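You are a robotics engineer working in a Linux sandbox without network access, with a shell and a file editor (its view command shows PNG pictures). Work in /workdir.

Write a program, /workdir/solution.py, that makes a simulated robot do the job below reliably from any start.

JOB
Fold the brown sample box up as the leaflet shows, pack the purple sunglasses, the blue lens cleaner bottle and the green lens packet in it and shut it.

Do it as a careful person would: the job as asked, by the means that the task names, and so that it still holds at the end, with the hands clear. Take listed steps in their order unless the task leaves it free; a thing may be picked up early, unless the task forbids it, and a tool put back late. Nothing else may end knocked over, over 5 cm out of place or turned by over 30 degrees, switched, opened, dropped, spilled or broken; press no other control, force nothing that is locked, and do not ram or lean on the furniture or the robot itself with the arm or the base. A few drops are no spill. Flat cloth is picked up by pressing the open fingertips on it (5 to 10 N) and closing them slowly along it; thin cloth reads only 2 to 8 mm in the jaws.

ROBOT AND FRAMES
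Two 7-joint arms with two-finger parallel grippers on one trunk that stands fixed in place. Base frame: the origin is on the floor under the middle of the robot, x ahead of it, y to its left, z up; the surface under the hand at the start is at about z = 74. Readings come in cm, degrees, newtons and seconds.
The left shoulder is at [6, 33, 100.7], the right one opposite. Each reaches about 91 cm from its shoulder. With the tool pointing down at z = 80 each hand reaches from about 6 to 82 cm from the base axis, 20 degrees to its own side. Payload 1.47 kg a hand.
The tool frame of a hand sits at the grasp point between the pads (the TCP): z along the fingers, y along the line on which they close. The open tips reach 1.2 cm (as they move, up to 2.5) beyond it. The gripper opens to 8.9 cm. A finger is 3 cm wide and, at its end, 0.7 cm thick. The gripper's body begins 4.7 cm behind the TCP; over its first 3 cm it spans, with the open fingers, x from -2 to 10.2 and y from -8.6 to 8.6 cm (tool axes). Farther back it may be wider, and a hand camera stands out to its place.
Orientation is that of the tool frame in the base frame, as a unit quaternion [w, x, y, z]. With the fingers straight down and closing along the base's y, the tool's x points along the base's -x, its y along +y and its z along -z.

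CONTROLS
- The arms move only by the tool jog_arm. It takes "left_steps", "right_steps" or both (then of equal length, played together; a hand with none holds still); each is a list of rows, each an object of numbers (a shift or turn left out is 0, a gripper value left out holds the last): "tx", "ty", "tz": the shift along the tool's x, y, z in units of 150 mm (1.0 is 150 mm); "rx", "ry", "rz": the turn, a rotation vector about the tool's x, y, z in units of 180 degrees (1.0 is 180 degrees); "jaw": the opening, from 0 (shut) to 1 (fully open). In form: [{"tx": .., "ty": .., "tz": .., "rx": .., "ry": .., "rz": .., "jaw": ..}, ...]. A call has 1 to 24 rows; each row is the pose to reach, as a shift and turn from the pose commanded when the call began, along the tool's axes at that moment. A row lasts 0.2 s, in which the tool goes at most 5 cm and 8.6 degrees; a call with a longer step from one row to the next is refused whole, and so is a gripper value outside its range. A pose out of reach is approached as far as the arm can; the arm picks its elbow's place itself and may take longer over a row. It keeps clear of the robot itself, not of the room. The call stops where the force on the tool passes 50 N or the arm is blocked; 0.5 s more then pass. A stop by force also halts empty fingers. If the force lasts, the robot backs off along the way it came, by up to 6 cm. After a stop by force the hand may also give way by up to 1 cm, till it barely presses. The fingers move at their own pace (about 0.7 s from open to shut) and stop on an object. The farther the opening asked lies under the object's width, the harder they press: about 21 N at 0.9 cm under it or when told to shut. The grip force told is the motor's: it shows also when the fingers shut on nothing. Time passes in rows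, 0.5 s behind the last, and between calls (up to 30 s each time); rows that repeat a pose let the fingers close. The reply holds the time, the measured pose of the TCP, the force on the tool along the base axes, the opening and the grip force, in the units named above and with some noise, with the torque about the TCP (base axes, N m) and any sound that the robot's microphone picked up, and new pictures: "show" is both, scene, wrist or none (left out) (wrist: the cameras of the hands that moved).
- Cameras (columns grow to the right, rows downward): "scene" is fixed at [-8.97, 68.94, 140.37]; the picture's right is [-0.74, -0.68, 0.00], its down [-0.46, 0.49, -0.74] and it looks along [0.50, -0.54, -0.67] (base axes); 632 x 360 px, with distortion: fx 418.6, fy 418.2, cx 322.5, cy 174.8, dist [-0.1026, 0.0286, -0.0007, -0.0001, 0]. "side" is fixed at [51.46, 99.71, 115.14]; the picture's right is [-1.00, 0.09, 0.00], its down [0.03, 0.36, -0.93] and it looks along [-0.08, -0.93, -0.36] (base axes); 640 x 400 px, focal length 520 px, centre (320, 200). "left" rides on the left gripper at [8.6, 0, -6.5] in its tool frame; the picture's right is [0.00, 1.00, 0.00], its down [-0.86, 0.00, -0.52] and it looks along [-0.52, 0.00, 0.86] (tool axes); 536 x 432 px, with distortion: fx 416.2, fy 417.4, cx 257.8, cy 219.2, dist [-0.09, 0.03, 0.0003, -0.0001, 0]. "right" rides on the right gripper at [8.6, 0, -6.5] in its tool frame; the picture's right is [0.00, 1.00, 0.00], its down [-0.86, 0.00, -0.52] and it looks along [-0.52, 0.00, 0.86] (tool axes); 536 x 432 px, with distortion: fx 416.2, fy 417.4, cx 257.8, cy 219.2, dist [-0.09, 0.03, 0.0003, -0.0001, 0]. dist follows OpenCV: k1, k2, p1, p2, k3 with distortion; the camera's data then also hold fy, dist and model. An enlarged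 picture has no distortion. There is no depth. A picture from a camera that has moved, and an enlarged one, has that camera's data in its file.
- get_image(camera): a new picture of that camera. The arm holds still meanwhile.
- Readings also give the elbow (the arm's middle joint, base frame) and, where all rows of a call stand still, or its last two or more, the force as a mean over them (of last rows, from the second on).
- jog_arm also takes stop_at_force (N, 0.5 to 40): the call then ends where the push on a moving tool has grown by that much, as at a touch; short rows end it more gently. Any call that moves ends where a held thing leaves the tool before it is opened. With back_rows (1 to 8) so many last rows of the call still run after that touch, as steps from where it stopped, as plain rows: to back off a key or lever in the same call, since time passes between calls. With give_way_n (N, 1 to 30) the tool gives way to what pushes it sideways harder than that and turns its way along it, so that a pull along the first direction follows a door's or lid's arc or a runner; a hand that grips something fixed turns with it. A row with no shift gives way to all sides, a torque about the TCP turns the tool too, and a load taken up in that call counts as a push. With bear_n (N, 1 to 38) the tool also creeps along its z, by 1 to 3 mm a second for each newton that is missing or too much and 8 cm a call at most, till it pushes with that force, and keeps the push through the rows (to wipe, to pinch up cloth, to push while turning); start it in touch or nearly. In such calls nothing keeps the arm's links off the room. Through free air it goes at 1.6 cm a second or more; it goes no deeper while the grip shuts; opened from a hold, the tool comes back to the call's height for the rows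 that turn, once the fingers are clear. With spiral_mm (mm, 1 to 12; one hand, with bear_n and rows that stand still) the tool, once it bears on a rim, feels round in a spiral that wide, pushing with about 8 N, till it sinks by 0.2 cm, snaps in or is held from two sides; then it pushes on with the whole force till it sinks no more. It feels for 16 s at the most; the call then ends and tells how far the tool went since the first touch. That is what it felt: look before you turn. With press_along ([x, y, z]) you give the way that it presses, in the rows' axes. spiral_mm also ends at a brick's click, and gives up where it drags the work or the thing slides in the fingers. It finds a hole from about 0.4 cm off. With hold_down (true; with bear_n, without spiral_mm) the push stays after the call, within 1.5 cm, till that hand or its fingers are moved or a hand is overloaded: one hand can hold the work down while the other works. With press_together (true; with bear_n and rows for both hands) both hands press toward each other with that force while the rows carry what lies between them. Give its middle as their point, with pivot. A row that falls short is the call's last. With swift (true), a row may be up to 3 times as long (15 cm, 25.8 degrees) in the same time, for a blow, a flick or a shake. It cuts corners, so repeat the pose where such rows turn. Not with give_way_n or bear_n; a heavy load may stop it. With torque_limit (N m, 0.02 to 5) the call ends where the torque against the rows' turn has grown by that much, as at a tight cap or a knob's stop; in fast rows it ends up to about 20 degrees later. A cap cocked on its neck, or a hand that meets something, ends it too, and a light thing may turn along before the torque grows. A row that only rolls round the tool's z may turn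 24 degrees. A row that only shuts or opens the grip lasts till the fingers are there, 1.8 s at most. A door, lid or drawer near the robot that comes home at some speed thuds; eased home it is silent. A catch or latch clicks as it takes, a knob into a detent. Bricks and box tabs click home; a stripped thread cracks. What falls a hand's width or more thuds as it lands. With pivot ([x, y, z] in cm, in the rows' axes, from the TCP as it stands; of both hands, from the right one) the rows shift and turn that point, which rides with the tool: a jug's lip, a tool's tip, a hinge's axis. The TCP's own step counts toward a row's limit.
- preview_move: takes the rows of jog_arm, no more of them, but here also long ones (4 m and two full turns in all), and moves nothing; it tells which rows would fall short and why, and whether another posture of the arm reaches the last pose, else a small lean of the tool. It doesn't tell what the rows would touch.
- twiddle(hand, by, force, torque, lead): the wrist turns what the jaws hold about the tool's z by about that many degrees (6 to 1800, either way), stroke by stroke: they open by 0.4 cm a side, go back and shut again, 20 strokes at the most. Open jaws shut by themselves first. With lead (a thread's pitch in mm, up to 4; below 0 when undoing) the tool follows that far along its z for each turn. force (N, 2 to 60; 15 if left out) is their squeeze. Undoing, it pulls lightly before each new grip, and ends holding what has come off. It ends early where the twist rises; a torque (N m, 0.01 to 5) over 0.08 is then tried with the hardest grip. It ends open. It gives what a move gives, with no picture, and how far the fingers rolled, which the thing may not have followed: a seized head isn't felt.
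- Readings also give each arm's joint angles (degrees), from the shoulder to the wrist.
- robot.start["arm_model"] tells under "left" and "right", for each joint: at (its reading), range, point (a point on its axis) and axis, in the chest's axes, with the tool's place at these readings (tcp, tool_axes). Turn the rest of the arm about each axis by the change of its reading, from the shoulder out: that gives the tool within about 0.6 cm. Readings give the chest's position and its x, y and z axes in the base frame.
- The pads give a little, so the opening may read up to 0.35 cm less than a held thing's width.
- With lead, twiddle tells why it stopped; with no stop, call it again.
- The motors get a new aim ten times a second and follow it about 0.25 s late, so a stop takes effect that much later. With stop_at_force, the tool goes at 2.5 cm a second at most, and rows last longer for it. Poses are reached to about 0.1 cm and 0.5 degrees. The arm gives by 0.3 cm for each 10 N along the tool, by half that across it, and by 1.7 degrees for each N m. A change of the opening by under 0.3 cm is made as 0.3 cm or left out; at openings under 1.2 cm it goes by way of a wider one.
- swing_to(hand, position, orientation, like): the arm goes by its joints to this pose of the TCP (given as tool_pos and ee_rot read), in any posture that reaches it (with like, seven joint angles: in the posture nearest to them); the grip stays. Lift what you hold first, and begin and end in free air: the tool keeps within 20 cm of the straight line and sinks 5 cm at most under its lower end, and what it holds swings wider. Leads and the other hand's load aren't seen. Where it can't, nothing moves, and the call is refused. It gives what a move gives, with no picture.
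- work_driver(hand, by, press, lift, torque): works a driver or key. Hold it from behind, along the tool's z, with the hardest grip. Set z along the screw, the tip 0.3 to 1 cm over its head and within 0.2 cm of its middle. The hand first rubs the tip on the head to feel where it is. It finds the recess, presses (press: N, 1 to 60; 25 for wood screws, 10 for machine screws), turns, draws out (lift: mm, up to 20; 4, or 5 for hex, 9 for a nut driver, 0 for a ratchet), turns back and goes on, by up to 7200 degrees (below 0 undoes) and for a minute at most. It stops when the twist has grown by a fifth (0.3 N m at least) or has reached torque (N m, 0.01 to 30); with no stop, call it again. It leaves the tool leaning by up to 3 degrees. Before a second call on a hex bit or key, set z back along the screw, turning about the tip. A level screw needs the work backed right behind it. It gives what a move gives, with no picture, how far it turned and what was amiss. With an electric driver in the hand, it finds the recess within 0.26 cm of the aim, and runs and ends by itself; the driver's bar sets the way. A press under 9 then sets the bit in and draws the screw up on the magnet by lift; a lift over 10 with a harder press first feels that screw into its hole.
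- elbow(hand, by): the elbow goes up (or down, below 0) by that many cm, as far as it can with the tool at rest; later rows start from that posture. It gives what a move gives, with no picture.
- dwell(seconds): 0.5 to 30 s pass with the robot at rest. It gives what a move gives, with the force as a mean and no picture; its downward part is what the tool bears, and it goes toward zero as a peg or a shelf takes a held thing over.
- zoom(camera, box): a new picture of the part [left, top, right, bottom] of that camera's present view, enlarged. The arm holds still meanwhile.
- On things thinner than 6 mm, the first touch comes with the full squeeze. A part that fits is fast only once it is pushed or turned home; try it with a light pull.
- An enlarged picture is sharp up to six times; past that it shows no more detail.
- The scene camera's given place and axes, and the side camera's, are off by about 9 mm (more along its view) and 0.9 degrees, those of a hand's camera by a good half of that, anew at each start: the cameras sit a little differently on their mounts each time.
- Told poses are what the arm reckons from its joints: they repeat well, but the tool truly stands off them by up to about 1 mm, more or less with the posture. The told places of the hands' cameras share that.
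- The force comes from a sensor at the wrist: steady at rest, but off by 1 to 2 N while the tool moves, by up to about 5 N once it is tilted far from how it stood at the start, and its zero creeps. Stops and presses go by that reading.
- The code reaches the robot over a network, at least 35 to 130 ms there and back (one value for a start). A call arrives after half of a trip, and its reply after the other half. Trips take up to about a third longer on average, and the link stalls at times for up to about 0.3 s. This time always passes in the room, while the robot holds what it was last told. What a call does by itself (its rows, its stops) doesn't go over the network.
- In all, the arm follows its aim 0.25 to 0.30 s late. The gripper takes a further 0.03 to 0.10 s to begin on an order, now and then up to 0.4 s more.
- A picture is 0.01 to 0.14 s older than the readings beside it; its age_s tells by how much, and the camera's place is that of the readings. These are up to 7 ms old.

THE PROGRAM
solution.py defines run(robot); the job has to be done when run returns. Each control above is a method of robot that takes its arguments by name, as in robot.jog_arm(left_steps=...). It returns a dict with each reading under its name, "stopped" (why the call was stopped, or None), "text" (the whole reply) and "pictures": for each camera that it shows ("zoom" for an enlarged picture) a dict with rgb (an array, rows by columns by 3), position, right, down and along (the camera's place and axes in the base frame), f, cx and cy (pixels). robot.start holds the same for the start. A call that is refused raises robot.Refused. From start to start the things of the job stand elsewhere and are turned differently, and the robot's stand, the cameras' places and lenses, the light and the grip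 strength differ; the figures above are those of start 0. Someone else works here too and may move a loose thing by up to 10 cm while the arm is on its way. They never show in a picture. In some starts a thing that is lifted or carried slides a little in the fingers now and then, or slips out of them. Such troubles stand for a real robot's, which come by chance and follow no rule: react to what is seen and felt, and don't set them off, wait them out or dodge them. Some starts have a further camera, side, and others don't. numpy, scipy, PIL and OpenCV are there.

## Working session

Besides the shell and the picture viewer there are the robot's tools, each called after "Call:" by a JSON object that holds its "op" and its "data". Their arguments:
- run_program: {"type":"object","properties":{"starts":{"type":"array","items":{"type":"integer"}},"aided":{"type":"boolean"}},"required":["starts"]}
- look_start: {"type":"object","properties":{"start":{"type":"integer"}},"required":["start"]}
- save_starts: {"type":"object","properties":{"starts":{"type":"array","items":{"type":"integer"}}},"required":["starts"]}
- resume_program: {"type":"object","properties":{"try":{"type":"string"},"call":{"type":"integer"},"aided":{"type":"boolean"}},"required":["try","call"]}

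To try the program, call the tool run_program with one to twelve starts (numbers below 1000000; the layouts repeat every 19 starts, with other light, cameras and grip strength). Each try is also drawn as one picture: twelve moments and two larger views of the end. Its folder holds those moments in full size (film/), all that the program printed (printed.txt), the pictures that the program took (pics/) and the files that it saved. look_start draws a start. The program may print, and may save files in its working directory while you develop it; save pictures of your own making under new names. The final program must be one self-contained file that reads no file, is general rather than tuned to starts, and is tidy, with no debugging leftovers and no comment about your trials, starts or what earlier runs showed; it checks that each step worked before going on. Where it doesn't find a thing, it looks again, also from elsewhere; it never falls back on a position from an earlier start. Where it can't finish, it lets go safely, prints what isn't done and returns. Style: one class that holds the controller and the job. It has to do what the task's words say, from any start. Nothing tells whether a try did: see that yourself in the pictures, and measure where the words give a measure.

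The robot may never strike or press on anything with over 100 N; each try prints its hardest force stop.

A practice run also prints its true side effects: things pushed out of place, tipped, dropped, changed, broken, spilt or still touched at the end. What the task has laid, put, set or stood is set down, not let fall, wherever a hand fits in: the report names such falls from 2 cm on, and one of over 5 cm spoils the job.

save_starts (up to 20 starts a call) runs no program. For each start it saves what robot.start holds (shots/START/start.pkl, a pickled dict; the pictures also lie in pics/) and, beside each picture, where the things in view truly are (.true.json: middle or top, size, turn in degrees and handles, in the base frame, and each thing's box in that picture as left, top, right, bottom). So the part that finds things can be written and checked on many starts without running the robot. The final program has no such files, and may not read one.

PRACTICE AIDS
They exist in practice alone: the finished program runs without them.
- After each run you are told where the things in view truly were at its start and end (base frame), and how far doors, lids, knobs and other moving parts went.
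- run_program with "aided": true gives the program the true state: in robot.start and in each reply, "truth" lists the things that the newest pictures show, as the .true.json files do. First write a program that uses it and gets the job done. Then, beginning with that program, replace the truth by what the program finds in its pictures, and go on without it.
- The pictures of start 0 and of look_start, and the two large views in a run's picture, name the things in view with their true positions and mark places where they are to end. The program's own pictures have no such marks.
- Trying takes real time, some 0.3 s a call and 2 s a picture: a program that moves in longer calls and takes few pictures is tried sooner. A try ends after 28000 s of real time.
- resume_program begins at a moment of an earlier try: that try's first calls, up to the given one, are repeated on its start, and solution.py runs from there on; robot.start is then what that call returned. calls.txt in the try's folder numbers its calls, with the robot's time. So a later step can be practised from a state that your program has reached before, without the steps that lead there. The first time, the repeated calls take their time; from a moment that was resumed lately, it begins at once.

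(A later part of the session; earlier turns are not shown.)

View /workdir/tmp/v.png

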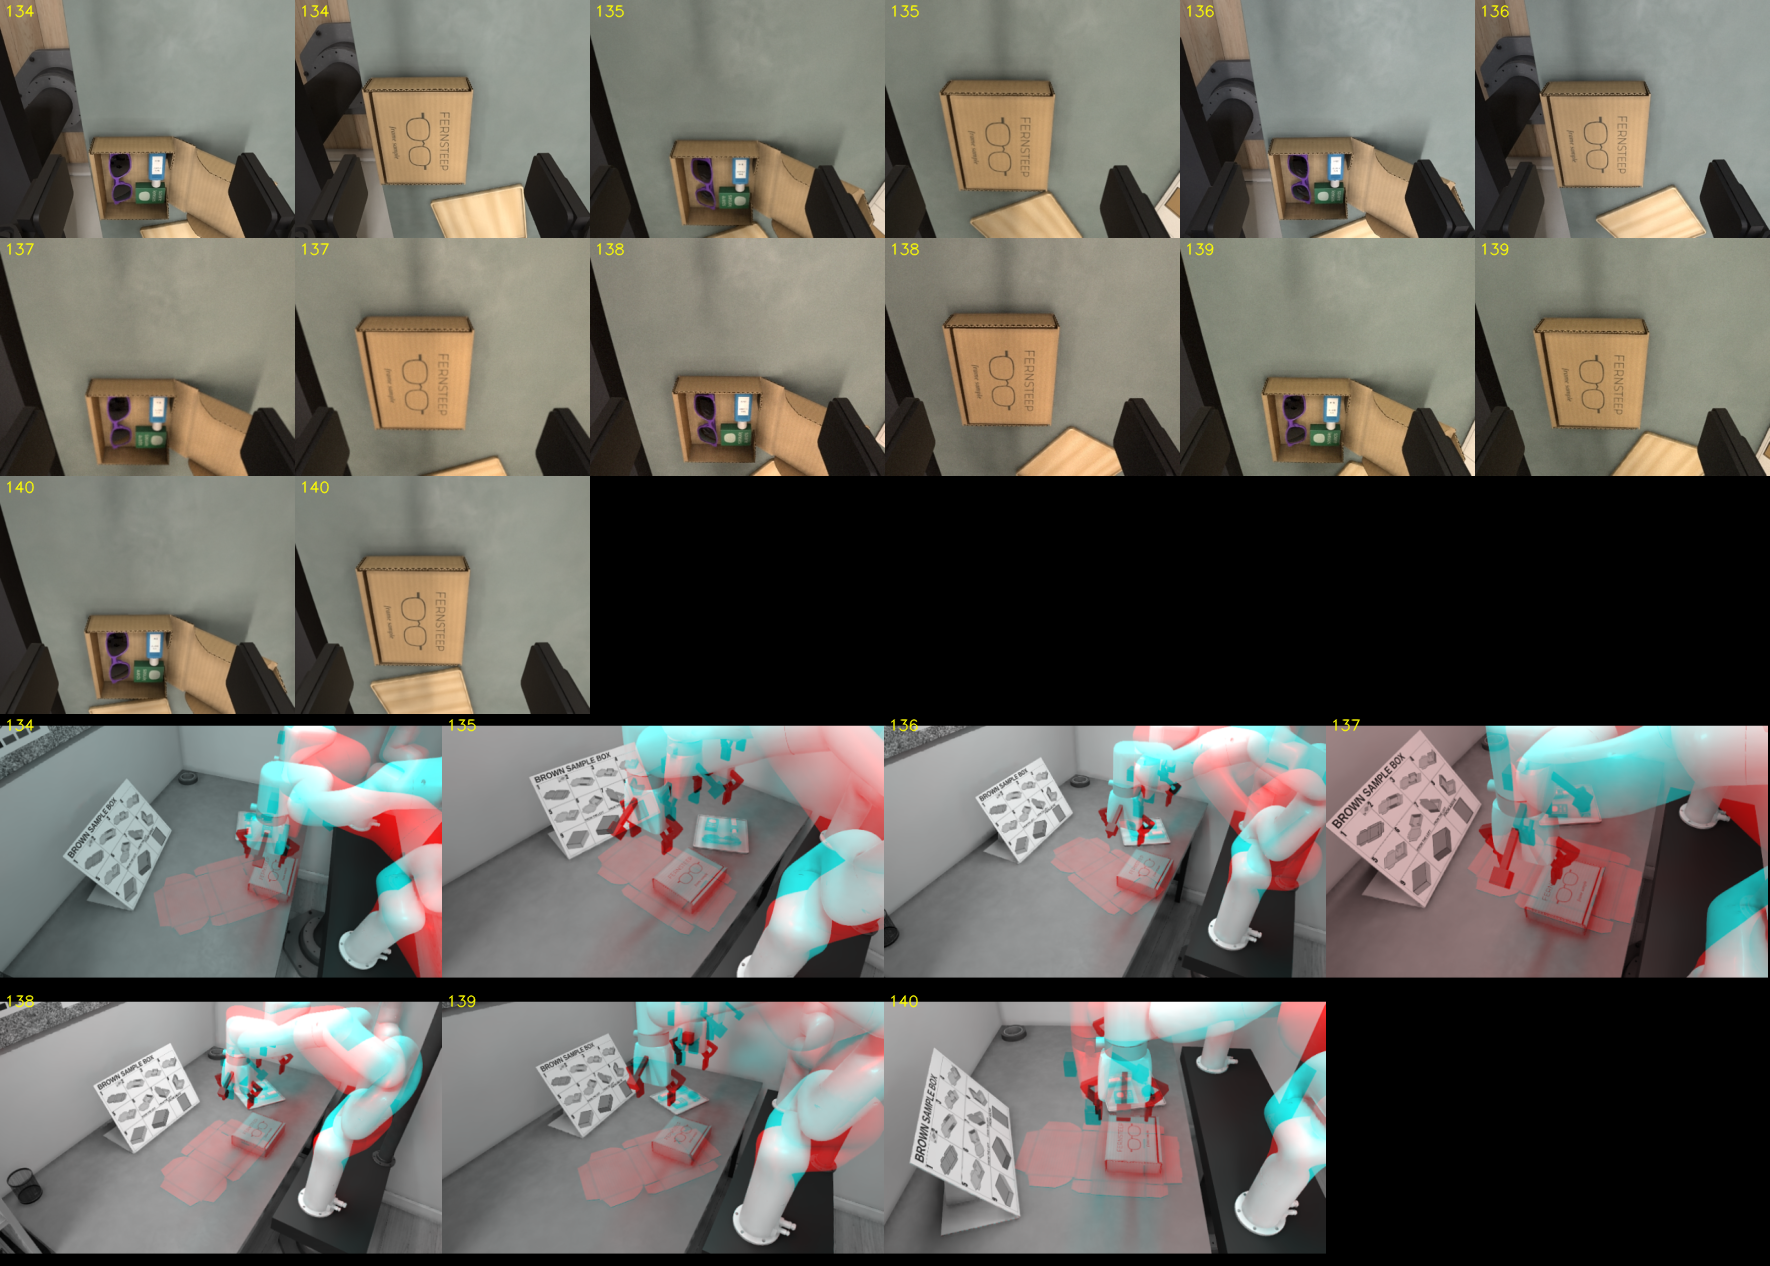

